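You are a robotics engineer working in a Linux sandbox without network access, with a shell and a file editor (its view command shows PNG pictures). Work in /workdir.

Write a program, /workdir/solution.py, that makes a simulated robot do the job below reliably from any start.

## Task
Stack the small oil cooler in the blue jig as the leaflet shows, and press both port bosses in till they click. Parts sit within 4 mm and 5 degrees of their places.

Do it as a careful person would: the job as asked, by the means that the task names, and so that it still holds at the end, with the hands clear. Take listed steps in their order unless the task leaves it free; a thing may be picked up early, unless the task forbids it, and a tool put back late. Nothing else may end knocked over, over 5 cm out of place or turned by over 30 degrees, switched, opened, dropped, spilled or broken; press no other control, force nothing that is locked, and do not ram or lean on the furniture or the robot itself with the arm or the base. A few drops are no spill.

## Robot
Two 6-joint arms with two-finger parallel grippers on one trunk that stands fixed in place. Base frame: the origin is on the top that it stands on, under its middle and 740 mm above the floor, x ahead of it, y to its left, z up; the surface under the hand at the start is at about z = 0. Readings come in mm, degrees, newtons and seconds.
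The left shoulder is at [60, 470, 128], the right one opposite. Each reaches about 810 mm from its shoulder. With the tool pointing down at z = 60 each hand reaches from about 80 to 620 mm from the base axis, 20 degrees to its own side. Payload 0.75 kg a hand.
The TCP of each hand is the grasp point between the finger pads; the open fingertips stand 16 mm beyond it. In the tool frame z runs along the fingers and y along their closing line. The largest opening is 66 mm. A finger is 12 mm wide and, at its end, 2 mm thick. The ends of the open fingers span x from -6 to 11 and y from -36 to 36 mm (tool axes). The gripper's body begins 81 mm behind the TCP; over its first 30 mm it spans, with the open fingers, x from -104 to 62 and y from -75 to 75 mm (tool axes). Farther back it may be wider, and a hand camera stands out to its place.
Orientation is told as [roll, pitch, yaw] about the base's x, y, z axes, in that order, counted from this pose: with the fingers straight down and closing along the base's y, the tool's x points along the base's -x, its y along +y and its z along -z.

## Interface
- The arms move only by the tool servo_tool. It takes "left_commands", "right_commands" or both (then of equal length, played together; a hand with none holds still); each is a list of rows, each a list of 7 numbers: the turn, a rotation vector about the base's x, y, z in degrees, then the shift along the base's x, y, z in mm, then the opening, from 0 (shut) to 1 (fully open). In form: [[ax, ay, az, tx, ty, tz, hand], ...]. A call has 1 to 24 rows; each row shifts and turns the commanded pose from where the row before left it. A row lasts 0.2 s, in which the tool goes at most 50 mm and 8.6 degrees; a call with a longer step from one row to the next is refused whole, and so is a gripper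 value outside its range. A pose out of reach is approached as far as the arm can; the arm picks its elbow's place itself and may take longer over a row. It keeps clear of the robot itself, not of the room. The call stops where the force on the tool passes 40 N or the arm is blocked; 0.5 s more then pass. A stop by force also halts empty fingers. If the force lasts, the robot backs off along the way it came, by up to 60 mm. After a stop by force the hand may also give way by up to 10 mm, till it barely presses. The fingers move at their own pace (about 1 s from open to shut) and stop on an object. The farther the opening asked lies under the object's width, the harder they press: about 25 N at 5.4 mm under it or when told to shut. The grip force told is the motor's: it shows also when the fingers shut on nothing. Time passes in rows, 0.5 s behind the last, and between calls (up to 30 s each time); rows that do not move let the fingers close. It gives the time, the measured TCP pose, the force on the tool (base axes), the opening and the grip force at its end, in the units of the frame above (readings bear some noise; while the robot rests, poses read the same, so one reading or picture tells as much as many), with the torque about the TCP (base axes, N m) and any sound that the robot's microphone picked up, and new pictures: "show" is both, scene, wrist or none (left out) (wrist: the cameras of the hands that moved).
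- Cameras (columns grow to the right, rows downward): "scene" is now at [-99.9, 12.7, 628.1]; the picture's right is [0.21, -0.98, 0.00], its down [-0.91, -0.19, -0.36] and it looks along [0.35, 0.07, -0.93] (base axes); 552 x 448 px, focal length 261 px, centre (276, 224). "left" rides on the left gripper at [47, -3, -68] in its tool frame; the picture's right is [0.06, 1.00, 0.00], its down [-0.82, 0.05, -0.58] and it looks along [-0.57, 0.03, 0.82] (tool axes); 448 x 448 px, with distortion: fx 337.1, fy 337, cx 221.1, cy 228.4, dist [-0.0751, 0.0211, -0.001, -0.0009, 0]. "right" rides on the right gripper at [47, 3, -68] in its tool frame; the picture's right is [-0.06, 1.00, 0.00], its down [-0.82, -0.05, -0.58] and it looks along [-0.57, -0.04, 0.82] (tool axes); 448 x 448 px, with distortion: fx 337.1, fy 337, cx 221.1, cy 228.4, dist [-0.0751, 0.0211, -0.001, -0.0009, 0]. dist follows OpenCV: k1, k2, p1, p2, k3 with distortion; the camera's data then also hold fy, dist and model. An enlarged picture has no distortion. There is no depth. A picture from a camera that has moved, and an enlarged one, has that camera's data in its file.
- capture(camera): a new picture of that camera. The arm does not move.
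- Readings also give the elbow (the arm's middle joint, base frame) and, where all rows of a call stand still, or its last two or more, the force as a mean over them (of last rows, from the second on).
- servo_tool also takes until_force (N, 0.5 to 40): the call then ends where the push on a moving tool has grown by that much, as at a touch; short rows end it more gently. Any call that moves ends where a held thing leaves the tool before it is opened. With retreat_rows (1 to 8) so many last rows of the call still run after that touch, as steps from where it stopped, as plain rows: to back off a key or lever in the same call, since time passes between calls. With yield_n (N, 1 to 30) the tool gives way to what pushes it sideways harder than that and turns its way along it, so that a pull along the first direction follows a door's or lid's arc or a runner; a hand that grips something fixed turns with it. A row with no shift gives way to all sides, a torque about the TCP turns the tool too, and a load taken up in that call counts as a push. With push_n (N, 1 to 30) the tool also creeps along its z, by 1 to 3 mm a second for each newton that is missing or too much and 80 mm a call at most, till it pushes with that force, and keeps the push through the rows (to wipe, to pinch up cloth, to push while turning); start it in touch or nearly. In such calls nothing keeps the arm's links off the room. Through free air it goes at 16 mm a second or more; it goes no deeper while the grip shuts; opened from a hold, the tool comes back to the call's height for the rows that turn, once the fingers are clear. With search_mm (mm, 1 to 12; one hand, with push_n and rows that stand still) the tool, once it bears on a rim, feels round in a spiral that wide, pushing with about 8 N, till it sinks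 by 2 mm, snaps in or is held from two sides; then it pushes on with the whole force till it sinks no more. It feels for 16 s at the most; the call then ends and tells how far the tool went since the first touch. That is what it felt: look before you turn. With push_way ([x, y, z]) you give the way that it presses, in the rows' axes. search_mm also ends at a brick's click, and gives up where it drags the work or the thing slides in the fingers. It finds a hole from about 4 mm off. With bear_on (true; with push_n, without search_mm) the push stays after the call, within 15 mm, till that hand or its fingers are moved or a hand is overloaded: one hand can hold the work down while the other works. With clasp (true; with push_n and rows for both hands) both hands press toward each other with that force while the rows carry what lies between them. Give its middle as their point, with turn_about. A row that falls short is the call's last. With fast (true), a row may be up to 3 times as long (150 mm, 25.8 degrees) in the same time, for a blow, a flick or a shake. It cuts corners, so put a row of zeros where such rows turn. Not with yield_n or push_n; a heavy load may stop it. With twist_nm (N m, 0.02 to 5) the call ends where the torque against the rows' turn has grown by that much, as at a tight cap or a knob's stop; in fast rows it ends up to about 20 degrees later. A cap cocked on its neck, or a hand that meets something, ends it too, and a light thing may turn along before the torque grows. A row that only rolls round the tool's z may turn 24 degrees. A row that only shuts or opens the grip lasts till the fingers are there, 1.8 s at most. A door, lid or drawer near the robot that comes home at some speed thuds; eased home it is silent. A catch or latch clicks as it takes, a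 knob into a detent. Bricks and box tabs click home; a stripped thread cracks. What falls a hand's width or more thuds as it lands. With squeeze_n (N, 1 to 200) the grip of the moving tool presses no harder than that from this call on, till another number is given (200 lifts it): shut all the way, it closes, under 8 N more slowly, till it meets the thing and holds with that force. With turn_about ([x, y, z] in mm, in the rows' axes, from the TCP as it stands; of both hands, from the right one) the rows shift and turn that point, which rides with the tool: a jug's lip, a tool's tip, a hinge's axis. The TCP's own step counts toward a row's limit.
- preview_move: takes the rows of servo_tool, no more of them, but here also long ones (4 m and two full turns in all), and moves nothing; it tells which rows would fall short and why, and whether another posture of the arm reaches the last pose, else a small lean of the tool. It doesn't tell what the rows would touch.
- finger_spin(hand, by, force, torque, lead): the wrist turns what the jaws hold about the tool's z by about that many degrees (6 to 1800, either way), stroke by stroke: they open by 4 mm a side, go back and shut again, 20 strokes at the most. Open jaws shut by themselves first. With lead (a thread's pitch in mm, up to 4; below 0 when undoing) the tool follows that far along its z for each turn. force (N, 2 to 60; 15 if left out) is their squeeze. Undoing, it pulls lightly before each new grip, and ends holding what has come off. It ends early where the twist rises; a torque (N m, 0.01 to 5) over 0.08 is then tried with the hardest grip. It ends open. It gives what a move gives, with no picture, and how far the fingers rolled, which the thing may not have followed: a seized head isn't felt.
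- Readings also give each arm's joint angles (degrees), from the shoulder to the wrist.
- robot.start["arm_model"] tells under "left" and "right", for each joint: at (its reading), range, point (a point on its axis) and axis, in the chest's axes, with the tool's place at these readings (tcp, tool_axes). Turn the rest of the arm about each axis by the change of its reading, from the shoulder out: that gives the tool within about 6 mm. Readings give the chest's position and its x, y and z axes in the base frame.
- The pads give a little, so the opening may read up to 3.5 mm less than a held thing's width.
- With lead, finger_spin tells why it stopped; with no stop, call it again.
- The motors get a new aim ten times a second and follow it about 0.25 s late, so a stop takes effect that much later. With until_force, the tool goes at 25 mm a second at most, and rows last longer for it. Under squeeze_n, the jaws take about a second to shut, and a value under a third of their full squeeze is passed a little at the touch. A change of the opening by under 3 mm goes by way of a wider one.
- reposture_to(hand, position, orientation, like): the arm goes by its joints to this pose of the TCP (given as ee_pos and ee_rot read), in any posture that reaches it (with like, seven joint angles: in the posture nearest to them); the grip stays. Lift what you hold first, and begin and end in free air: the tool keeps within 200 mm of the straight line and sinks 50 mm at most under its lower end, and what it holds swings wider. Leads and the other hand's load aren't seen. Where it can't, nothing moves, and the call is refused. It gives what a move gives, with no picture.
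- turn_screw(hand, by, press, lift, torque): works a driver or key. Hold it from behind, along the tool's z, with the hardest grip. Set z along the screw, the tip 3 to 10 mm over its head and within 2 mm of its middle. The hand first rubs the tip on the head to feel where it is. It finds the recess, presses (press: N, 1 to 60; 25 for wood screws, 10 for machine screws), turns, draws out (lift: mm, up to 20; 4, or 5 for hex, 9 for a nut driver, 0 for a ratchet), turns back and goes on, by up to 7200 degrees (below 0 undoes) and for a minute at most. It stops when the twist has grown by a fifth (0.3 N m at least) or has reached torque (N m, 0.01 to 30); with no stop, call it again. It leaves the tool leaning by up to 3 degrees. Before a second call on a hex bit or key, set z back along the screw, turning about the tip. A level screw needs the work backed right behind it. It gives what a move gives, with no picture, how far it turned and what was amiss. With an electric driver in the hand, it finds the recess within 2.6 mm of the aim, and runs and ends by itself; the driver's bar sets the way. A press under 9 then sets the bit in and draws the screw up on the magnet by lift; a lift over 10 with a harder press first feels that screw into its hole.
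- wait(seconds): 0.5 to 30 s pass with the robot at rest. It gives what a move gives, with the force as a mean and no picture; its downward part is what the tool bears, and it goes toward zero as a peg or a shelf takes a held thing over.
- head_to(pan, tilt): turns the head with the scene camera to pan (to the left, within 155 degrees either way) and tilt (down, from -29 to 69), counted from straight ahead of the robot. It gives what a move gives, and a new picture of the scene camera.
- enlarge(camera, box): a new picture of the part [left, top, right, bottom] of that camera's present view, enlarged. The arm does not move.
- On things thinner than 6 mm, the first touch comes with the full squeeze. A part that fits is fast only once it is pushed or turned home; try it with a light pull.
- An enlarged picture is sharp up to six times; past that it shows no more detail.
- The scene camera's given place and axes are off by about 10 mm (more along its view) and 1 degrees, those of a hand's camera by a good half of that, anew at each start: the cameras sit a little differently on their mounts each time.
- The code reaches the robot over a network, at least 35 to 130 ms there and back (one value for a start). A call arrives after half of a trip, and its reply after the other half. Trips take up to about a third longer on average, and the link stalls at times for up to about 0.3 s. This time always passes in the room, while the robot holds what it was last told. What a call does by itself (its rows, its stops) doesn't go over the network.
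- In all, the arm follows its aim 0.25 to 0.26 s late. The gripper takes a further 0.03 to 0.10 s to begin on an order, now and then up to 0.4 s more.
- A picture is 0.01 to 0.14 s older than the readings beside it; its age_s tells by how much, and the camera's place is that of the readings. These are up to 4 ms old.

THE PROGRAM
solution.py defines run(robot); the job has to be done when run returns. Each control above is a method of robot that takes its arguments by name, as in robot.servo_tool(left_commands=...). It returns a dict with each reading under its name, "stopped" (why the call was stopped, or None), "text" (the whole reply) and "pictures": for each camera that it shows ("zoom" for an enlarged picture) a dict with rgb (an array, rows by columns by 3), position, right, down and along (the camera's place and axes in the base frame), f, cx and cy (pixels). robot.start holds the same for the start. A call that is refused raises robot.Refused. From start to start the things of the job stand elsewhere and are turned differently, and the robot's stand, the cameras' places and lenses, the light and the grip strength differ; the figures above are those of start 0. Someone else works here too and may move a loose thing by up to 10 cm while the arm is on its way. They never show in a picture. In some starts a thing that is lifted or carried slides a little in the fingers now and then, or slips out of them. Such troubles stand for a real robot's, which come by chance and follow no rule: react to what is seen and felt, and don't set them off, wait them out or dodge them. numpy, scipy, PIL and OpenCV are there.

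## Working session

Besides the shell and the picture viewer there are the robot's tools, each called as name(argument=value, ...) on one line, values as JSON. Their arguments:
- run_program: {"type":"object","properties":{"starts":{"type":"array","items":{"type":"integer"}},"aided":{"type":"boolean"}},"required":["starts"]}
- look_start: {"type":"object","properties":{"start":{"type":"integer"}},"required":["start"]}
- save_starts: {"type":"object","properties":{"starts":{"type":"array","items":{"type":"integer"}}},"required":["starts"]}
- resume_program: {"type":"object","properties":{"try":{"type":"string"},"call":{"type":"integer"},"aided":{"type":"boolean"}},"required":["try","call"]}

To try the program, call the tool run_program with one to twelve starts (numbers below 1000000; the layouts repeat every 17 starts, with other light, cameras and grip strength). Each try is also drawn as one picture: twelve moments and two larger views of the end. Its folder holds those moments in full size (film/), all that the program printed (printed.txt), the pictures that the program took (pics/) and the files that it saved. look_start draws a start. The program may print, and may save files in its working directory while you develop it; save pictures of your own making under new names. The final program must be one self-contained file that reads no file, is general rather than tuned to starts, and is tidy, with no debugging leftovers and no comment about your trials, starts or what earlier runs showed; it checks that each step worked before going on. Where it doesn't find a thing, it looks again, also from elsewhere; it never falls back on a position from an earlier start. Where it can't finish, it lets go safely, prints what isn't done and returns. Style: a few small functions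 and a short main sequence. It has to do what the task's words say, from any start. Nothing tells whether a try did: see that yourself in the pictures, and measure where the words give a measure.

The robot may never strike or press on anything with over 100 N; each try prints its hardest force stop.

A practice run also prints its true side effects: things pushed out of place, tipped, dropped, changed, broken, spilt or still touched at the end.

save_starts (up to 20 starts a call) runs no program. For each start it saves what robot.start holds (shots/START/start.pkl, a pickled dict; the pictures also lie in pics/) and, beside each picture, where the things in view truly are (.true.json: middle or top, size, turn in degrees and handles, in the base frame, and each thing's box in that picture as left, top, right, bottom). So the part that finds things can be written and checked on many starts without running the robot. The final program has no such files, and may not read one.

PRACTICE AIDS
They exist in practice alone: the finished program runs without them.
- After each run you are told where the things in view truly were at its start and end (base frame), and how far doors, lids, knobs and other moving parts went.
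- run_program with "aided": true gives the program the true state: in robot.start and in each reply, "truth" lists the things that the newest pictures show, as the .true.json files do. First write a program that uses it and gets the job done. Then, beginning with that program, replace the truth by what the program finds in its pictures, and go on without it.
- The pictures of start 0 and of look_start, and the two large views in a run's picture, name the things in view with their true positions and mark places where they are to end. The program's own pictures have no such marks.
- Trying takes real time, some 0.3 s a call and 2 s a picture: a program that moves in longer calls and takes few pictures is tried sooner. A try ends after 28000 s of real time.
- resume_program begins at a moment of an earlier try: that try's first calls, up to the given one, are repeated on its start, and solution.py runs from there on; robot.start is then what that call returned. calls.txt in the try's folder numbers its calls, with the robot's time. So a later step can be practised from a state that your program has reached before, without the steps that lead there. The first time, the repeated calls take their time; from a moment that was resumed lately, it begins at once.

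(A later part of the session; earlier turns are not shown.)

```bash
cd /workdir; ls; wc -l src/*; cat build.py; cat dg.sh; cat ed.py
```

```text
__pycache__
build.py
dev.py
dg.py
dg.sh
ed.py
explib.py
fits.py
kin.py
mont.py
pics
res.sh
runs
shots
solution.py
src
src_old1
src_old2
src_old3
src_old4
start0
tmp
   58 src/a_geom.py
  261 src/b_vision.py
  162 src/c_parts.py
  178 src/d_arm.py
   75 src/e_find.py
   97 src/f_hand.py
  146 src/g_bench.py
  172 src/h_plan.py
  257 src/i_act.py
  222 src/j_main.py
   20 src/x_ctl.py
   50 src/x_dbg.py
   61 src/x_exp.py
   10 src/x_res.py
 1769 total
import sys,glob
parts=sorted(glob.glob('/workdir/src/[a-w]_*.py'))+[f'/workdir/src/{p}.py' for p in sys.argv[1:]]
open('/workdir/solution.py','w').write(''.join(open(p).read() for p in parts))
#!/bin/bash
# dg.sh run : one line per part
python3 /workdir/dg.py "$@"
def sub(f,a,b,n=1):
    p='/workdir/src/'+f; s=open(p).read(); assert a in s,(f,a); open(p,'w').write(s.replace(a,b,n))
def swap(f,name,new):
    """replace a def (top-level or method) by new text"""
    import re
    p='/workdir/src/'+f; s=open(p).read()
    m=re.search(r'^( *)def '+name+r'\(',s,re.M); assert m,(f,name); ind=len(m.group(1))
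    lines=s[m.start():].split('\n'); k=1
    while k<len(lines) and (not lines[k].strip() or len(lines[k])-len(lines[k].lstrip())>ind): k+=1
    while not lines[k-1].strip(): k-=1
    open(p,'w').write(s[:m.start()]+'\n'.join(([new.strip('\n')] if new.strip() else [])+lines[k if new.strip() else k+(1 if ind else 2):]))
```

```bash
cd /workdir; cat src/a_geom.py src/b_vision.py src/c_parts.py
```

```text
import itertools
from collections import namedtuple

import cv2
import numpy as np
from scipy.spatial.transform import Rotation

cv2.setNumThreads(1)
DEG = np.pi / 180


# ---------------------------------------------------------------- poses (4 x 4, mm)

def pose(x=0.0, y=0.0, z=0.0, rx=0.0, ry=0.0, rz=0.0):
    """A shift and a rotation vector in degrees, as a matrix."""
    m = np.eye(4)
    m[:3, :3] = cv2.Rodrigues(np.array([rx, ry, rz], float) * DEG)[0]
    m[:3, 3] = x, y, z
    return m


def twist(m):
    """The six numbers that pose() takes."""
    return np.r_[m[:3, 3], Rotation.from_matrix(m[:3, :3]).as_rotvec(degrees=True)]


def inv(m):
    out = np.eye(4)
    out[:3, :3] = m[:3, :3].T
    out[:3, 3] = -m[:3, :3].T @ m[:3, 3]
    return out


def apply(m, points):
    return np.asarray(points, float) @ m[:3, :3].T + m[:3, 3]


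def yaw_of(m):
    return np.arctan2(m[1, 0], m[0, 0]) / DEG


def frame(position, *axes):
    m = np.eye(4)
    m[:3, :3] = Rotation.from_matrix(np.column_stack(axes)).as_matrix()
    m[:3, 3] = position
    return m


def cloud(xs, ys, zs):
    return np.array(list(itertools.product(xs, ys, zs)), float)


def raised(m, height):
    return pose(z=height) @ m


def unit(v):
    return v / np.maximum(np.linalg.norm(v, axis=-1, keepdims=True), 1e-9)


# ---------------------------------------------------------------- outlines and their fit to pictures

# What a picture does on crossing an edge outward, as a direction in Lab colour; ANY takes every contrast.
ANY, DARK, LIGHT = (0, 0, 0), (1, 0, 0), (-1, 0, 0)
GREY, YELLOW, BROWN = (0, 0.4, 1.6), (-0.4, 0, -0.9), (-0.4, -1, 0.3)
ALIKE = 12      # so many samples of an outline err alike


def line(a, b, out=(0, 0, 0), cue=ANY, step=3.0, trim=1.0):
    """Samples of an edge; each row holds a point, the tangent, the outward side and the colour cue."""
    a, b = np.array(a, float), np.array(b, float)
    length = np.linalg.norm(b - a)
    n = max(1, round((length - 2 * trim) / step))
    along = trim + (np.arange(n) + 0.5) / n * (length - 2 * trim)
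    tangent = (b - a) / length
    return np.c_[a + along[:, None] * tangent, np.tile(np.r_[tangent, out, cue], (n, 1))]


def rectangle(x, y, z, length, width, cue=ANY, step=3.0, trim=1.0):
    a, b = length / 2, width / 2
    return np.vstack([line((x - a, y + s * b, z), (x + a, y + s * b, z), (0, s, 0), cue, step, trim) for s in (-1, 1)]
                     + [line((x + s * a, y - b, z), (x + s * a, y + b, z), (s, 0, 0), cue, step, trim) for s in (-1, 1)])


def uprights(length, width, z0, z1, cue=ANY, step=3.0):
    return np.vstack([line((s * length / 2, t * width / 2, z0), (s * length / 2, t * width / 2, z1), (s, t, 0), cue, step)
                      for s in (-1, 1) for t in (-1, 1)])


def circle(x, y, z, radius, cue=ANY, n=24):
    a = np.arange(n) * 2 * np.pi / n
    out = np.c_[np.cos(a), np.sin(a), 0 * a]
    return np.c_[out * radius + (x, y, z), np.cross((0, 0, 1), out), out, np.tile(cue, (n, 1))]


def moved(m, edges):
    r = m[:3, :3].T
    return np.c_[apply(m, edges[:, :3]), edges[:, 3:6] @ r, edges[:, 6:9] @ r, edges[:, 9:]]


def block(m, length, width, z0, z1):
    """A box as six planes (n, d); inside, n.p + d is negative."""
    planes = np.array([[1, 0, 0, -length / 2], [-1, 0, 0, -length / 2], [0, 1, 0, -width / 2],
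                       [0, -1, 0, -width / 2], [0, 0, 1, -z1], [0, 0, -1, z0]], float)
    return planes @ inv(m)


def hidden(points, eye, solids):
    """Which points lie behind one of the convex solids."""
    if not len(solids):
        return np.zeros(len(points), bool)
    planes = np.array(solids)
    start = planes[..., :3] @ points.T + planes[..., 3:]
    rate = (planes[..., :3] @ eye + planes[..., 3])[..., None] - start
    t = -start / np.where(abs(rate) < 1e-9, 1e-9, rate)
    enter = np.where(rate < 0, t, 0).max(1).clip(0)
    leave = np.where(rate >= 0, t, 1).min(1).clip(None, 1)
    return (enter < leave).any(0)


class View:
    """A picture with its lens, its camera's pose and its colour gradients."""

    def __init__(self, picture, camera=None):
        self.rgb = picture["rgb"]
        self.camera = camera if camera is not None else frame(
            picture["position"], picture["right"], picture["down"], picture["along"])
        self.focal = np.array([picture["f"], picture.get("fy", picture["f"])])
        self.centre = np.array([picture["cx"], picture["cy"]]) - 0.5
        self.dist = np.array(picture.get("dist", np.zeros(5)), float)
        self.size = np.array(self.rgb.shape[1::-1])
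        lab = cv2.cvtColor(self.rgb.astype("f4") / 255, cv2.COLOR_RGB2Lab)
        self.lab = lab * np.float32([2.0, 2.5, 2.5])
        smooth = cv2.GaussianBlur(self.lab, (0, 0), 0.8)
        self.slopes = [cv2.Scharr(smooth, cv2.CV_32F, *d, scale=1 / 32) for d in ((1, 0), (0, 1))]

    def project(self, points):
        local = (points - self.camera[:3, 3]) @ self.camera[:3, :3]
        xy = (local[..., :2] / np.maximum(local[..., 2:], 1.0)).clip(-3, 3)
        if self.dist.any():
            k1, k2, p1, p2, k3 = self.dist
            x, y, r2 = xy[..., :1], xy[..., 1:], (xy ** 2).sum(-1, keepdims=True).clip(None, 1.5)
            xy = xy * (1 + r2 * (k1 + r2 * (k2 + r2 * k3))) + 2 * (p2 * x + p1 * y) * xy + r2 * (p2, p1)
        return xy * self.focal + self.centre

    def inside(self, pixels, margin=3):
        return ((pixels > margin) & (pixels < self.size - 1 - margin)).all(-1)

    def box(self, points):
        """The part of the picture, in its own proportions, that holds the points."""
        pixels = self.project(np.array(points, float))
        half = self.size / 2 * np.clip((np.ptp(pixels, axis=0) / self.size).max(), 1 / 6, 1)
        middle = np.clip((pixels.min(0) + pixels.max(0)) / 2, half, self.size - half)
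        return [int(round(v)) for v in (*(middle - half), *(middle + half))]

    def scale(self, point):
        """Pixels per millimetre at a point."""
        return self.focal[0] / max((point - self.camera[:3, 3]) @ self.camera[:3, 2], 1.0)

    def tint(self, points):
        """How far from grey the picture is at most of some points."""
        light, a, b = cv2.remap(self.lab, self.project(points).astype("f4")[None], None, cv2.INTER_LINEAR)[0].T
        return np.median(np.hypot(a, b) / (light + 32))

    def sight(self, edges, solids, margin=3):
        """The visible samples of the edges, their pixels and their outward normals in the picture."""
        pixels = self.project(edges[:, :3])
        keep = self.inside(pixels, margin)
        keep[keep] = ~hidden(edges[keep, :3], self.camera[:3, 3], solids)
        edges, pixels = edges[keep], pixels[keep]
        normal = unit(self.project(edges[:, :3] + 0.1 * edges[:, 3:6]) - pixels)[:, ::-1] * (1, -1)
        side = ((self.project(edges[:, :3] + 0.1 * edges[:, 6:9]) - pixels) * normal).sum(1)
        return edges, pixels, normal * np.where(side < 0, -1, 1)[:, None]

    def contrast(self, pixels, normal, cue):
        """How clearly (0 to 1) an edge of that direction and cue runs through each pixel; pixels is N x K x 2."""
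        gx, gy = (cv2.remap(g, pixels.astype("f4"), None, cv2.INTER_LINEAR) for g in self.slopes)
        nx, ny = (normal[:, i, None, None].astype("f4") for i in (0, 1))
        across, along = gx * nx + gy * ny, gy * nx - gx * ny
        size = np.sqrt(np.einsum("nkc,nkc->nk", across, across))
        cued = np.einsum("nkc,nc->nk", across, cue.astype("f4"))
        strength = np.where(cue.any(1)[:, None], cued, size) - 0.7 * np.sqrt(np.einsum("nkc,nkc->nk", along, along))
        strength = (strength - 0.7).clip(0)
        return strength / (strength + 6)

    def peaks(self, pixels, normal, cue, reach):
        """Offsets and clarities of the five clearest edges across each sample."""
        steps = np.arange(-int(reach) - 4, int(reach) + 5)
        c = self.contrast(pixels[:, None] + steps[:, None] * normal[:, None], normal, cue)
        left, mid, right = c[:, :-2], c[:, 1:-1], c[:, 2:]
        clarity = mid * ((mid > left) & (mid >= right))
        offset = steps[1:-1] + 0.5 * (right - left) / np.maximum(2 * mid - left - right, 1e-6)
        best = np.argsort(-clarity, 1)[:, :5]
        return np.take_along_axis(offset, best, 1).clip(-999, 999), np.take_along_axis(clarity, best, 1)


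def matches(view, edges, solids, blur):
    """For the visible samples: their points, normals, offsets to the picture's edges, and weights."""
    edges, pixels, normal = view.sight(edges, solids)
    if not len(edges):
        return None
    offset, clarity = view.peaks(pixels, normal, edges[:, 9:], 2.5 * blur)
    odds = clarity ** 2 * np.exp(-0.5 * (offset / blur) ** 2)
    total = odds.sum(1)
    return edges[:, :3], normal, (odds * offset).sum(1) / (total + 1e-9), total / (total + 0.04)


def refine(edges, guess, views, solids=(), own=(), spread=(5, 5, 5, 2, 2, 2), prior=None, blur=2.0):
    """Fits the pose of a model to the pictures' edges, first loosely (blur, mm), then tightly.

    spread is how far the pose may be from the prior, in the model's axes; own are the model's solids, which move
    with it. Gives the pose, the share of the visible outline that was found, and the pose's covariance.
    """
    prior = guess if prior is None else prior
    stiffness = np.linalg.inv(covariance(spread))
    for width in np.r_[np.geomspace(blur, 0.25, 7), 0.25, 0.25]:
        hessian, gradient, weights = stiffness.copy(), stiffness @ twist(inv(guess) @ prior), []
        placed, blocking = moved(guess, edges), list(solids) + [s @ inv(guess) for s in own]
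        for view in views:
            sigma = max(0.9, width * view.scale(placed[:, :3].mean(0)))
            found = matches(view, placed, blocking, sigma)
            if found is None:
                continue
            points, normal, offset, weight = found
            pixels = view.project(points)
            pull = np.stack([((view.project(points + 0.01 * axis) - pixels) * normal).sum(1) * 100
                             for axis in guess[:3, :3].T], 1)
            jacobian = np.c_[pull, np.cross(apply(inv(guess), points), pull) * DEG]
            weighted = jacobian.T * weight / (1.5 * sigma) ** 2
            hessian += weighted @ jacobian
            gradient += weighted @ offset
            weights.extend(weight)
        guess = guess @ pose(*np.linalg.solve(hessian, gradient))
    share = np.mean(weights) if len(weights) >= 8 else 0.0
    return guess, share, np.linalg.inv(stiffness + (hessian - stiffness) / ALIKE)


def covariance(spread):
    return spread if np.ndim(spread) == 2 else np.diag(np.square(np.array(spread, float)))


def fit(edges, guess, view, solids, own, spread):
    """Like refine, from as many starts as the spread calls for."""
    spread = covariance(spread)
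    sizes, ways = np.linalg.eigh(spread[:3, :3])
    shifts = cloud(*[(0, -1.4 * s, 1.4 * s) if s > 2.4 else [0] for s in np.sqrt(sizes)]) @ ways.T
    shifts = shifts[abs(shifts @ unit((guess[:3, 3] - view.camera[:3, 3]) @ guess[:3, :3])).argsort()][:13]
    turns = cloud(*[s * np.arange(-2, 3) if s > 4 else [0] for s in np.sqrt(np.diag(spread)[3:])])

    def worth(found):
        change = twist(inv(guess) @ found[0])
        return found[1] - 0.01 * change @ np.linalg.solve(spread, change)

    blur = np.sqrt(sizes[-1]).clip(1.2, 2.5)
    m, share, doubt = max((refine(edges, guess @ pose(*shift, *turn), [view], solids, own, spread, guess, blur)
                           for shift in shifts for turn in turns), key=worth)
    change = twist(inv(guess) @ m)
    return guess @ pose(*(change - (1 - 1 / ALIKE) * doubt @ np.linalg.solve(spread, change))), share, doubt


class Plan:
    """A level patch at height z as the views show it from above, for trying a model at every place in it."""

    def __init__(self, views, middle, half, z, cell, solids=()):
        self.z, self.cell, self.eye, self.maps, self.layers = z, cell, views[0].camera[:3, 3], {}, []
        self.half = np.int32(np.ceil(np.ones(2) * half / cell))
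        self.middle = np.array(middle[:2], float)
        x, y = np.meshgrid(*(m + cell * np.arange(-h, h + 1) for m, h in zip(self.middle, self.half)), indexing="ij")
        points = np.dstack([x, y, np.full_like(x, z)])
        free = ~hidden(points[::4, ::4].reshape(-1, 3), self.eye, solids).reshape(x[::4, ::4].shape)
        free = cv2.resize(cv2.erode(np.uint8(free), None), x.shape[::-1]) > 0
        for view in views:
            pixels = view.project(points).astype("f4")
            source = cv2.GaussianBlur(view.lab, (0, 0), max(0.4, 0.4 * cell * view.scale(np.r_[self.middle, z])))
            lab = cv2.remap(source, pixels, None, cv2.INTER_LINEAR, borderMode=cv2.BORDER_REPLICATE)
            slopes = [cv2.Scharr(lab, cv2.CV_32F, *d, scale=1 / 32) for d in ((0, 1), (1, 0))]
            self.layers.append((*slopes, view.inside(pixels) & free))

    def contrast(self, cue, sector):
        sector %= 16 if any(cue) else 8
        if (cue, sector) not in self.maps:
            c, s = np.float32(np.cos(sector * np.pi / 8)), np.float32(np.sin(sector * np.pi / 8))
            best = 0
            for gx, gy, seen in self.layers:
                across, along = gx * c + gy * s, gy * c - gx * s
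                size = across @ np.float32(cue) if any(cue) else np.sqrt(np.einsum("ijc,ijc->ij", across, across))
                size = (size - 0.7 * np.sqrt(np.einsum("ijc,ijc->ij", along, along)) - 1).clip(0) * seen
                best = np.maximum(best, size / (size + 6))
            self.maps[cue, sector] = cv2.GaussianBlur(cv2.dilate(best, None), (0, 0), 0.7)
        return self.maps[cue, sector]

    def search(self, edges, guess, span, turns, own=(), count=4, apart=8.0):
        """The best few (score, pose) within span of the guess, which stands at the patch's middle."""
        span = np.int32(np.ones(2) * span / self.cell)
        scores = np.zeros((len(turns), *(2 * span + 1)), "f4")
        for score, turn in zip(scores, turns):
            m = guess @ pose(rz=turn)
            placed = moved(m, edges)
            placed = placed[~hidden(placed[:, :3], self.eye, [s @ inv(m) for s in own])]
            flat, ahead, aside = (self.onto(placed[:, :3] + 0.1 * d) for d in (0, placed[:, 3:6], placed[:, 6:9]))
            normal = unit(ahead - flat)[:, ::-1] * (1, -1)
            normal *= np.where(((aside - flat) * normal).sum(1) < 0, -1, 1)[:, None]
            sectors = np.int32(np.round(np.arctan2(normal[:, 1], normal[:, 0]) * 8 / np.pi))
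            corners = np.int32(np.round((flat - self.middle) / self.cell)) + self.half - span
            for (i, j), sector, cue in zip(corners, sectors, placed[:, 9:]):
                if min(i, j) >= 0 and i <= 2 * (self.half - span)[0] and j <= 2 * (self.half - span)[1]:
                    score += self.contrast(tuple(cue), sector)[i:i + score.shape[0], j:j + score.shape[1]]
            score /= max(len(placed), 1)
        top, found, r = scores.max(0), [], int(apart / self.cell)
        for _ in range(count):
            i, j = np.unravel_index(top.argmax(), top.shape)
            shift = (np.array([i, j]) - span) * self.cell
            found.append((top[i, j], pose(*shift) @ guess @ pose(rz=turns[scores[:, i, j].argmax()])))
            top[max(0, i - r):i + r + 1, max(0, j - r):j + r + 1] = 0
        return found

    def onto(self, points):
        ray = points - self.eye
        return self.eye[:2] + ray[:, :2] * ((self.z - self.eye[2]) / np.minimum(ray[:, 2:], -1))


# ---------------------------------------------------------------- the parts (origin: middle of the underside, x along the row)

class Shape:
    """A part's length, width and height, its outline, the solids that hide things, and the turns to look for."""

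    def __init__(self, size, edges, solids=None, turns=range(0, 180, 3)):
        self.size, self.edges, self.turns = np.array(size, float), np.vstack(edges), turns
        self.solids = solids or [block(HERE, size[0] - 0.4, size[1] - 0.4, 0.2, size[2] - 0.2)]
        self.twins = [self]
        self.corners = cloud((-0.5, -0.25, 0, 0.25, 0.5), (-0.5, 0, 0.5), (0, 0.5, 1)) * size

    def outline(self, eye):
        """The edges to look for from a point nearby, in the part's own axes."""
        return self.edges

    def sharpen(self, m, view):
        """Betters a fitted pose by what the outline does not tell."""
        return m

    def shows(self, m, view, share):
        """Whether the part is there, given the share of its outline that was found."""
        return share > 0.38


class Fin(Shape):
    """A sheet in sixteen folds; it begins and ends on the side of x that sense names."""

    def __init__(self, sense):
        high, low = np.array([(5 * sense, 18, 80), (-5 * sense, 18, 78.1)])
        cap = [line(a, a * (1, -1, 1), step=2) for a in (high, low)] + [
            line(high * (1, s, 1), low * (1, s, 1), step=1) for s in (-1, 1)]
        super().__init__((10, 36, 80), cap, [block(HERE, 9.6, 35.4, 0.1, 77.9)])
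        self.sense = sense

    def outline(self, eye):
        x = 5 * np.sign(eye[0])
        return np.vstack([self.edges] + [line((x, y, 3), (x, y, 77)) for y in (-17.85, 17.85)])

    def sharpen(self, m, view):
        """Swings the strip about its top till its crests lie on the light lines in the picture."""
        side = np.sign(apply(inv(m), view.camera[:3, 3])[0])
        crests = np.arange(5, 71, 5) + 2.5 * (side != self.sense)
        points = cloud([5 * side], range(-12, 13, 4), (crests + [[0], [-2.5], [2.5]]).ravel())
        angles = np.arange(-4, 4, 0.05)
        swung = [m @ pose(5 * side, 0, 78, ry=angle) @ pose(-5 * side, 0, -78) for angle in angles]
        pixels = view.project(np.array([apply(n, points) for n in swung])).astype("f4")
        light = cv2.remap(view.lab[..., 0] + view.lab[..., 2], pixels, None, cv2.INTER_LINEAR)
        crest, below, above = light.reshape(len(angles), 7, 3, -1).mean(1).transpose(1, 0, 2)
        score = np.tanh((crest - (below + above) / 2) / 20).mean(1)
        return swung[score.argmax()] if score.max() > 0.4 else m

    def shows(self, m, view, share):
        """The folds look mottled from the side, where an empty gap is smooth."""
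        side = np.sign(apply(inv(m), view.camera[:3, 3])[1])
        pixels = view.project(apply(m, cloud((-2, 0, 2), [18 * side], np.arange(25, 72, 1.25)))).astype("f4")
        light = cv2.remap(view.lab[..., 0], pixels.reshape(3, -1, 2), None, cv2.INTER_LINEAR)
        return share > 0.82 or np.median(abs(light[:, 2:] - light[:, :-2])) > 5


class Strip(Shape):
    """A tall, thin part with rounded long edges and bevelled ends."""

    def __init__(self, size, edges, radius, bevel):
        length, width, height = size
        super().__init__(size, edges, [block(HERE, length - 0.5, width - 2 * radius - 0.5, 2.5, height - 2.5),
                                       block(HERE, length - 2 * radius - 0.5, width - 0.5, 2.5, height - 2.5)])
        self.radius, self.bevel = radius, bevel

    def outline(self, eye):
        height, middles = self.size[2], np.r_[self.size[:2] / 2 - self.radius, 0]
        rim = np.vstack([rectangle(0, 0, 0, *self.size[:2], ANY, 2, self.radius), circle(0, 0, 0, self.radius, ANY, 16)[1::2]])
        rim[-8:, :3] += np.sign(rim[-8:, 6:9]) * middles
        facing = np.sum(rim[:, 6:9] * (eye - rim[:, :3]), 1)
        bottom, top, shoulder = rim.copy(), rim.copy(), np.array([0, 0, 2.3 * self.bevel])
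        bottom[:, :3] += np.where(facing[:, None] < 0.43 * eye[2], shoulder, -self.bevel * rim[:, 6:9])
        top[:, :3] += (0, 0, height) - np.where(facing[:, None] > 0.43 * (height - eye[2]), shoulder, self.bevel * rim[:, 6:9])
        sides = [line(middle + self.radius * out + (0, 0, 3), middle + self.radius * out + (0, 0, height - 3), out)
                 for middle in cloud((-1, 1), (-1, 1), [0]) * middles
                 for out in unit(np.cross(eye - middle, [(0, 0, 1), (0, 0, -1)])) if (out * middle >= 0).all()]
        return np.vstack([self.edges, bottom[facing > 0], top, *sides])


class Boss(Shape):
    """A thick ring on a short spigot."""

    def __init__(self):
        super().__init__((26.4, 26.4, 24), [circle(0, 0, 24, 12.8, GREY), circle(0, 0, 24, 6.2, DARK, 16)],
                         [block(pose(rz=turn), 23.5, 9.7, SPIGOT + 0.5, 23.4) for turn in range(0, 180, 45)], [0])

    def outline(self, eye):
        shoulder, sides = circle(0, 0, SPIGOT + 0.4, 13.2), unit(np.cross(eye, [(0, 0, 1), (0, 0, -1)]))
        edges = [circle(0, 0, 24, 12.8, n=32), circle(0, 0, 24, 6.2), shoulder[shoulder[:, 6:9] @ eye > 13]]
        edges += [line(13.2 * out + (0, 0, SPIGOT), 13.2 * out + (0, 0, 24), out) for out in sides]
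        if eye[2] < 0.6 * np.hypot(*eye[:2]):
            spigot = circle(0, 0, 0.3, 8.9)
            edges += [line(9.2 * out, 9.2 * out + (0, 0, SPIGOT), out, step=1.5) for out in sides]
            edges += [spigot[(spigot[:, 6:9] @ eye > 0) | (eye[2] < 0)]]
        return np.vstack(edges)


HERE = np.eye(4)
TUBE_SLOTS, PLATE_SLOTS = (-47.5, -28.5, -9.5, 9.5, 28.5, 47.5), (-64.5, 64.5)
FIN_GAPS, PORTS = (-57, -38, -19, 0, 19, 38, 57), (-48, 48)
RACK_TUBES, RACK_PLATES, RACK_FINS = (-75, -45, -15, 15, 45, 75), (-105, 105), (-90, -60, -30, 0, 30, 60, 90)
JIG_FLOOR, RACK_FLOOR, SLOT_DEPTH, HEADER_FLOOR, SPIGOT = 10.0, 6.0, 22.0, 8.0, 6.0
STOPS = [(s * 86.8, 0, 12.5, 40) for s in (-1, 1)] + [(s * 62.5, t * 33.6, 25, 12.5) for s in (-1, 1) for t in (-1, 1)]


def slots(z, tube, width):
    return ([rectangle(x, 0, z, tube, width, DARK, 4) for x in TUBE_SLOTS]
            + [rectangle(x, 0, z, tube - 4, width, DARK, 4) for x in PLATE_SLOTS])


def crate(length, width, height, cue=ANY):
    return [rectangle(0, 0, height, length, width, cue, 4), rectangle(0, 0, 0, length, width, cue, 6),
            uprights(length, width, 0, height, cue, 6)]


JIG = Shape((240, 120, 24),
            [rectangle(0, 0, 9.5, 239.3, 119.3, GREY, 6), rectangle(0, 0, 1, 239.3, 119.3, DARK, 8),
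             rectangle(0, -49, 10.1, 70.5, 12.3, YELLOW)]
            + [rectangle(x, y, z, a, b, DARK, 6) for x, y, a, b in STOPS for z in (10.1, 22.6)],
            [block(HERE, 238.6, 118.6, 1.3, 9)] + [block(pose(x, y), a - 0.3, b - 0.3, 10.2, 22.5) for x, y, a, b in STOPS],
            range(0, 360, 3))
TANK = Shape((160, 54, 30), [rectangle(0, 0, 30, 160, 54, GREY, 4), rectangle(0, 0, 0, 160, 54, ANY, 6),
                             *slots(30, 11.7, 39.5)])
HEADER = Shape((160, 54, 14), [rectangle(0, 0, 14, 160, 54, GREY, 4), rectangle(0, 0, 0, 160, 54, ANY, 6),
                               rectangle(0, 0, 8, 154, 48, LIGHT, 6), *slots(8, 9.4, 37.4)],
               [block(HERE, 159.6, 53.6, 0.2, 7.8)] + [block(pose(0, s * 25.7), 159, 2, 0, 13.7) for s in (-1, 1)]
               + [block(pose(s * 78.7), 2, 53, 0, 13.7) for s in (-1, 1)])
COVER = Shape((153, 47, 32), [rectangle(0, 0, 31.7, 153, 47, GREY, 4), *crate(153, 47, 31.7)[1:],
                              *[circle(x, 0, 32, 9.6, ANY) for x in PORTS]])
SEATED_COVER = Shape(COVER.size, [line((-74, s * 23.5, 31.7), (74, s * 23.5, 31.7), step=4) for s in (-1, 1)]
                     + [circle(x, 0, 32, 9.6, DARK, 48) for x in PORTS])
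BOSS = Boss()
# How a boss can rest: upright, on the rims of spigot and ring, or on its side; the ring's middle is over the origin.
RING = np.array([0, 0, 15.0])
STANCES = HERE, pose(z=16.5, ry=47) @ pose(*-RING), pose(z=13.2, ry=90) @ pose(*-RING)
TUBE = Strip((8, 36, 116), [rectangle(0, y, 116, 4, 6, DARK, 2.5, 0.8) for y in (-11, -3.65, 3.65, 11)], 3, 1)
PLATE = Strip((4, 36, 116), [rectangle(0, 0, 115.3, 4, 36, ANY, 3, 1)], 0.5, 1)
FIN, TURNED_FIN = Fin(1), Fin(-1)
FIN.twins = TURNED_FIN.twins = [FIN, TURNED_FIN]
TUBE_RACK = Shape((250, 70, 26.5), crate(250, 70, 26.5, DARK))
FIN_RACK = Shape((219.5, 69.5, 27), crate(219.5, 69.5, 27, DARK))
STACK = Shape((160, 54, 160), crate(160, 54, 160))
WALL = Shape((2000, 100, 900), [line((-130, 50, 0), (230, 50, 0), (0, -1, 0), BROWN, 6)])      # its foot on the table
LEAN = pose(rx=-30)
LEAFLET = Shape((426, 160, 261), [moved(pose(y=-80) @ LEAN @ pose(z=151, rx=90), rectangle(0, 0, 0, 426, 302, LIGHT, 6))],
                [block(pose(y=-80) @ LEAN @ pose(y=20.5), 425, 40, 1, 301)], range(-130, -50, 2))


def joined(base, items):
    """A shape with further (shape, pose) standing in it."""
    size = np.r_[base.size[:2], max([base.size[2]] + [m[2, 3] + shape.size[2] for shape, m in items])]
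    return Shape(size, [base.edges] + [moved(m, shape.edges) for shape, m in items],
                 base.solids + [s @ inv(m) for shape, m in items for s in shape.solids], base.turns)


def stock(shape, places, z=RACK_FLOOR):
    return [(shape, pose(x, 0, z)) for x in places]
```

```bash
cd /workdir; cat src/d_arm.py src/e_find.py src/f_hand.py
```

```text
# ---------------------------------------------------------------- an arm with soft, sticky joints

JOINTS = [0, 1, 3, 4, 5, 6]
FULL_GAP = 66.0
DOWN = np.diag([-1.0, 1, -1, 1])
BAND = np.array([0.13, 1.05, 0.35, 0.14, 0.22, 0.17])       # degrees that friction holds each joint back
SCATTER = np.array([0.04, 0.1, 0.1, 0.07, 0.1, 0.1])        # degrees by which a small step of each joint may miss


class Trouble(Exception):
    """A step that did not work out."""


def between(a, b, share):
    """The pose part of the way from a to b, on a straight line."""
    step = share * offset(a, b)
    m = pose(0, 0, 0, *step[3:]) @ a
    m[:3, 3] = a[:3, 3] + step[:3]
    return m


def offset(a, b):
    """The shift and the turn, in the base's axes, that take pose a to pose b."""
    return np.r_[b[:3, 3] - a[:3, 3], twist(b @ inv(a))[3:]]


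class Arm:
    """Moves the true tool, which lies off the read one by a shift and by a bias of the wrist's joints."""

    def __init__(self, robot, side):
        self.robot, self.side = robot, side
        model = robot.start["arm_model"][side]
        chest = frame(robot.start["chest position"], *robot.start["chest axes"])
        self.zero, self.limits = np.array(model["at"])[JOINTS], np.array(model["range"])[JOINTS].T
        self.points = apply(chest, model["point"])[JOINTS]
        self.axes = unit(np.array(model["axis"])[JOINTS] @ chest[:3, :3].T)
        self.home = chest @ frame(model["tcp"], *model["tool_axes"])
        self.shift, self.bias, self.opening, self.sounds = np.zeros(3), np.zeros(6), FULL_GAP, ""
        self.friction = np.c_[np.zeros(6), BAND]
        self.doubt = np.array([np.diag([0.3, 0.12 * band]) ** 2 for band in BAND])
        self.note(robot.start)
        self.aim = self.forward(self.joints)[0]

    def forward(self, joints):
        """The read pose of the tool, and its shift and turn per degree of each joint."""
        m, axes, points = np.eye(4), [], []
        for axis, point, angle in zip(self.axes, self.points, joints - self.zero):
            axes.append(m[:3, :3] @ axis)
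            points.append(apply(m, point))
            turn = pose(0, 0, 0, *(angle * axis))
            turn[:3, 3] = point - turn[:3, :3] @ point
            m = m @ turn
        m = m @ self.home
        return m, np.vstack([np.cross(axes, m[:3, 3] - points).T * DEG, np.transpose(axes)])

    def inverse(self, target, joints):
        for _ in range(20):
            m, jacobian = self.forward(joints)
            step = np.linalg.solve(jacobian, offset(m, target))
            joints = joints + step * min(1, 25 / max(abs(step).max(), 1e-9))
            if abs(step).max() < 0.02:
                return joints
        raise Trouble(f"the {self.side} arm does not reach")

    def tool_at(self, joints):
        return pose(*self.shift) @ self.forward(joints + self.bias)[0]

    def joints_for(self, target, near=None):
        """The read joint angles that put the true tool at a pose, with the elbow up."""
        if near is None:
            wrist = apply(target, (0, 0, -200)) - self.points[0]
            heading, sense = np.arctan2(wrist[1], wrist[0]) / DEG, np.sign(self.axes[0, 2])
            near = np.array([sense * heading, 0, 80, 0, 90, sense * (heading - yaw_of(target @ DOWN))])
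            return (self.joints_for(target, near) + 180) % 360 - 180
        return self.inverse(pose(*-self.shift) @ target, near + self.bias) - self.bias

    @property
    def tool(self):
        return self.tool_at(self.joints)

    def correct(self, seen, truth):
        """Learns that something fixed to the hand, or seen by it, is at truth and not at seen."""
        wanted = truth @ inv(seen) @ self.tool
        for _ in range(3):
            m, jacobian = self.forward(self.joints + self.bias)
            self.bias = self.bias + np.r_[0, 0, 0, np.linalg.solve(jacobian[3:, 3:], offset(m, wanted)[3:])]
        self.shift = self.shift + offset(self.tool, wanted)[:3]

    def note(self, reply):
        read = pose(*reply[self.side + "_ee_pos"])
        read[:3, :3] = Rotation.from_euler("xyz", reply[self.side + "_ee_rot"], degrees=True).as_matrix()
        self.reply, self.gap = reply, reply[self.side + "_finger_gap"]
        self.joints = self.inverse(read @ DOWN, np.array(reply[self.side + "_joint angles"])[JOINTS])

    def row(self, step):
        return [*map(float, np.roll(step, 3)), float(self.opening / FULL_GAP)]

    def play(self, aims, **options):
        """Sends the motors through these aims; tells whether they ran to the end."""
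        rows = []
        for aim in aims:
            step = offset(self.aim, aim)
            parts = int(max(np.linalg.norm(step[:3]) / 49, np.linalg.norm(step[3:]) / 8.5)) + 1
            rows += [self.row(step / parts)] * parts
            self.aim = aim
        for i in range(0, len(rows), 24):
            self.note(self.robot.servo_tool(**{self.side + "_commands": rows[i:i + 24]}, **options))
            self.sounds += str(self.reply.get("heard", ""))
            if self.reply["stopped"] or "out of reach" in self.reply["text"]:
                self.aim = self.forward(self.joints)[0]
                self.doubt[:, 0, 0] += 0.5
                return False
        return True

    def drive(self, track, free=True):
        """Runs through joint angles, each joint led by its friction, and takes most of the lead off at the end."""
        sag, band = self.friction.T
        before, aims, way, travel = self.joints, [], np.zeros(6), 0
        for joints in track:
            step = joints - before
            turned = np.where(abs(step) > 0.004, np.sign(step), way)
            if not aims and turned[:3].any():
                aims.append(before + sag + band * turned)
            way, before, travel = turned, joints, travel + abs(step).max()
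            aims.append(joints + sag + band * way)
        aims += [aims[-1], before + sag + 0.4 * band * way]
        if not self.play([self.forward(aim)[0] for aim in aims]):
            raise Trouble(f"the {self.side} arm did not get there: {self.reply['stopped'] or 'out of reach'}")
        if free:
            self.learn(before - self.joints, way, travel)

    def learn(self, lag, way, travel):
        """Updates each moved joint's sag and friction from how far it fell short."""
        self.doubt[:, 0, 0] += (SCATTER * min(0.8 + 0.1 * travel, 4)) ** 2
        for j in np.flatnonzero(way):
            row = np.array([1, way[j]])
            gain = self.doubt[j] @ row / (row @ self.doubt[j] @ row + SCATTER[j] ** 2)
            self.friction[j] += gain * np.clip(lag[j], -1, 1)
            self.doubt[j] += np.diag([0, (0.01 * BAND[j]) ** 2]) - np.outer(gain, row @ self.doubt[j])

    def straight(self, target, speed, joints=None):
        """The joint angles, a row apart, along a straight line to a true pose; speed is in mm/s."""
        track = [self.joints if joints is None else joints]
        start = self.tool_at(track[0])
        step = offset(start, target)
        rows = int(5 * max(np.linalg.norm(step[:3]), 5 * np.linalg.norm(step[3:])) / speed) + 1
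        for share in np.linspace(0, 1, rows + 1)[1:]:
            track.append(self.joints_for(between(start, target, share), track[-1]))
        return track[1:]

    def follow(self, track, free=True):
        """Drives along a track, easing into its end."""
        last = track[-1] - (track[-2] if len(track) > 1 else self.joints)
        if abs(last).max() > 0.7:
            track = track[:-1] + [track[-1] - share * last for share in (0.35, 0.1, 0)]
        self.drive(track, free)

    def move(self, target, speed=120, free=True):
        self.follow(self.straight(target, speed), free)

    def settle(self, target, point=(0, 0, 0), allowed=(0.6, 0.6, 1.5, 0.7, 0.7, 0.7), tries=6):
        """Nudges the fewest joints till a point of the tool is within the allowed shift and turn of its place."""
        for _ in range(tries):
            tool, jacobian = self.tool, self.forward(self.joints + self.bias)[1]
            error = offset(tool @ pose(*point), target @ pose(*point)) / allowed
            if abs(error).max() < 1:
                break
            jacobian[:3] += np.cross(jacobian[3:].T * DEG, tool[:3, :3] @ point).T
            jacobian /= np.array(allowed)[:, None]
            steps = [used * (np.linalg.pinv(jacobian * used) @ error) for used in itertools.product((0, 1), repeat=6)]
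            self.drive([self.joints + min(steps, key=lambda step: np.sum((error - jacobian @ step) ** 2)
                                          + np.sum((jacobian * SCATTER * (step != 0)) ** 2))])

    def grip(self, opening):
        self.opening = opening
        self.play([self.aim])


# ---------------------------------------------------------------- finding things

def level(m, z=0.0):
    return pose(m[0, 3], m[1, 3], z, rz=yaw_of(m))


def locate(shape, guess, views, span, turn, solids=(), spread=(3, 1, 1), cell=1.5, count=2, lifts=(0,)):
    """The best fit (share, pose) of a shape within span (mm) and turn (degrees) of a guess."""
    z = shape.edges[:, 2].mean()
    reach = np.hypot(*abs(shape.edges[:, :2]).max(0))
    step = min(8, 1.5 * cell / reach / DEG)
    turns = step * np.arange(-round(turn / step), round(turn / step) + 1) if len(shape.turns) > 1 else [0]
    fits = []
    for lift in lifts:
        start = pose(z=lift) @ guess
        plan = Plan(views, start[:2, 3], span + reach + np.ptp(shape.edges[:, 2]) + 5, start[2, 3] + z, cell, solids)
        fits += plan.search(shape.edges, start, span, turns, shape.solids, count, 6)
    best = 0.0, guess
    for _, start in sorted(fits, key=lambda fit: -fit[0])[:count + 1]:
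        m, share, _ = refine(shape.edges, start, views, solids, shape.solids, (9, 9, *spread, 4), blur=1.6 * cell)
        best = max(best, (share, m), key=lambda fit: fit[0])
    return best


def scan(shape, views, solids):
    """The likeliest places (share, pose) of a shape anywhere on the table."""
    low = shape.edges[shape.edges[:, 2] < 40]
    reach, found, starts = np.hypot(*shape.size[:2]) / 2, [], []
    for middle in itertools.product((300, 560) if shape is LEAFLET else (40, 300), (-390, -130, 130, 390)):
        plan = Plan(views, middle, 160 + reach, low[:, 2].mean(), 3 if reach > 50 else 1.5, solids)
        found += plan.search(low, pose(*middle), 135, shape.turns, shape.solids, 3, 25)
    for _, m in sorted(found, key=lambda fit: -fit[0]):
        if all(np.linalg.norm(m[:3, 3] - other[:3, 3]) > 22 for other in starts):
            starts.append(m)
    fits = [locate(shape, m, views, 22, 4, solids, (8, 1.5, 1.5), count=1) for m in starts[:7]]
    seen = [len(views[-1].sight(moved(m, shape.edges), solids)[0]) / len(shape.edges) for _, m in fits]
    return [(share * min(1, part / 0.4), m) for (share, m), part in zip(fits, seen)]


def is_tipped(m):
    return m[2, 2] < 0.9


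def thinned(edges, flat):
    """Leaves out the samples that crowd on others where they show."""
    kept = []
    for i, point in enumerate(flat):
        if (np.linalg.norm(flat[kept] - point, axis=1) > 1.6).all():
            kept.append(i)
    return edges[kept]


def locate_boss(view, middle, stance, solids, turns=(0,)):
    """The best fit (share, level pose under it) of a boss in a stance, within 35 mm of a point."""
    plan, own = Plan([view], middle, 70, 14, 1.0, solids), [s @ inv(stance) for s in BOSS.solids]

    def outline(m):
        edges = moved(stance, BOSS.outline(apply(inv(m @ stance), plan.eye)))
        edges = edges[~hidden(edges[:, :3], apply(inv(m), plan.eye), own)]
        return thinned(edges, plan.onto(apply(m, edges[:, :3])))

    starts = [plan.search(outline(m), m, 35, [0], own, 1)[0] for m in (pose(*middle[:2], rz=turn) for turn in turns)]
    m, share, _ = max((refine(outline(m), m, [view], solids, own, (4, 4, 6, 1, 1, 8))
                       for _, m in sorted(starts, key=lambda start: -start[0])[:4]), key=lambda found: found[1])
    inside, around = apply(m @ stance, RING + cloud(*[(-5, 0, 5)] * 3)), apply(m, circle(0, 0, 14, 26)[:, :3])
    seen = len(view.sight(moved(m, outline(m)), solids)[0]) / len(outline(m))
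    return share * seen * (1 if view.tint(inside) < 0.7 * view.tint(around) else 0.6), m


def overlap(shape, m, other, n):
    """Whether the middle strip of one footprint runs into another footprint."""
    strip = np.outer(np.linspace(-0.4, 0.4, 9), (shape.size[0], 0, 0))
    return (abs(apply(inv(level(n)) @ level(m), strip)[:, :2]) < other.size[:2] / 2).all(1).any()


# ---------------------------------------------------------------- a hand with its camera

TIP, PAD = np.array([3.0, 0, 16]), np.array([3.0, 0, 11])
BODY = np.vstack([cloud((-20, -7, 7, 20), np.linspace(-76, 76, 9), (-68, -100)),                # rail
                  cloud((30, 40, 51, 62), (-9, 9), (-72, -84, -95)),                            # camera
                  cloud(np.linspace(-108, -50, 6), (-23, 23), (-85, -110, -135)),               # housing opposite it
                  cloud((-35, 35), (-35, 35), (-120, -145, -170, -200, -230))])                 # wrist


def finger_edges(gap):
    """The fingers' outline as their camera sees it, in the tool's axes."""
    edges = []
    for s in (-1, 1):
        near, outer, far = np.array([(8, s * gap / 2, 16), (8, s * (gap / 2 + 1.5), 16), (-1.9, s * gap / 2, 16)])
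        edges += [line(outer, outer + (5.15, s * 11.7, -26), (0, s, 1), DARK, 1.5),
                  line(far, far + (-9.45, s * 2.65, -26), (-1, 0, 0), DARK, 1.5), line(near, far, (0, 0, 1), DARK, 1)]
    return np.vstack(edges)


def finger_solids(gap):
    return [np.array([[0, 0, 1, -16.5], [0, 0, -1, -70], [1, 0, 0.3, -13.3], [-1, 0, 0.4, -8.9],
                      [0, -s, 0, gap / 2 - 0.3], [0, s, 0.5, -gap / 2 - 10]]) for s in (-1, 1)]


def body_solids(gap):
    return ([block(HERE, 46, 156, -102, -66), block(pose(50), 26, 22, -97, -70), block(pose(-64), 92, 50, -137, -83),
             block(HERE, 72, 72, -260, -100)] + [block(pose(y=s * (gap / 2 + 13)), 62, 24, -66, -33) for s in (-1, 1)])


def finger_points(gap):
    g = gap / 2
    return np.vstack([cloud((-2, 8), (-g - 2, g + 2), [16]), cloud((-12, 0, 14), (-g - 14, -g - 2, g + 2, g + 14), [-10]),
                      cloud((-30, -15, 0, 15, 30), (-g - 23, -g - 3, g + 3, g + 23), (-35, -55))])


class Hand(Arm):
    """An arm with its camera's pose in the tool (eye) and the thing that it holds, at the pose hold in the tool."""

    def __init__(self, robot, side, wall):
        super().__init__(robot, side)
        self.lens, self.wall = View(robot.start["pictures"][side]), wall
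        self.eye = inv(self.tool) @ self.lens.camera
        self.thing, self.hold, self.place, self.fixes, self.parked = None, None, None, {}, False

    @property
    def load(self):
        """The pose of the held thing."""
        return self.tool @ self.hold

    def grips(self, thing):
        return abs(self.gap - thing.shape.size[1] + 1) < 4

    def lens_at(self, tool):
        """The camera as it would be aimed from a pose of the tool."""
        self.lens.camera = tool @ self.eye
        return self.lens

    def view(self, points=None):
        """A picture of the hand's camera, enlarged to some points if these are given."""
        lens = self.lens_at(self.tool)
        if points is None:
            return View(self.robot.capture(camera=self.side)["pictures"][self.side], lens.camera)
        return View(self.robot.enlarge(camera=self.side, box=lens.box(points))["pictures"]["zoom"], lens.camera)

    def solids(self, whole=False):
        """The fingers, or the whole gripper, as things that hide others."""
        gap, back = self.gap + (2 if self.thing else 0), inv(self.tool)
        return [s @ back for s in finger_solids(gap) + (body_solids(gap) if whole else [])]

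    def find_fingers(self):
        """Measures where the camera sits on the gripper, from the open fingers in its picture."""
        view, edges = self.view(), finger_edges(self.gap)
        view.camera = self.eye
        fits = [refine(edges, pose(*start), [view], spread=(8, 8, 8, 0.3, 0.3, 0.3), prior=HERE, blur=3)
                for start in cloud((-6, 0, 6), (-6, 0, 6), (-6, 6))]
        m, share, _ = max(fits, key=lambda found: found[1])
        if share > 0.75:
            self.eye = inv(m) @ self.eye
        return share > 0.75

    def work_at(self, place):
        """Takes up the corrections that were last found at this place; tells whether there are any."""
        self.place = place
        self.shift, self.bias = self.fixes.get(place, (self.shift, self.bias))
        return place in self.fixes

    def correct(self, seen, truth):
        super().correct(seen, truth)
        self.fixes[self.place] = self.shift, self.bias

    def outside(self):
        """Points on the gripper and on what it holds, in the tool's axes."""
        if not self.thing:
            return np.vstack([BODY, finger_points(self.opening)])
        return np.vstack([BODY, finger_points(self.gap), apply(self.hold, self.thing.shape.corners)])
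```

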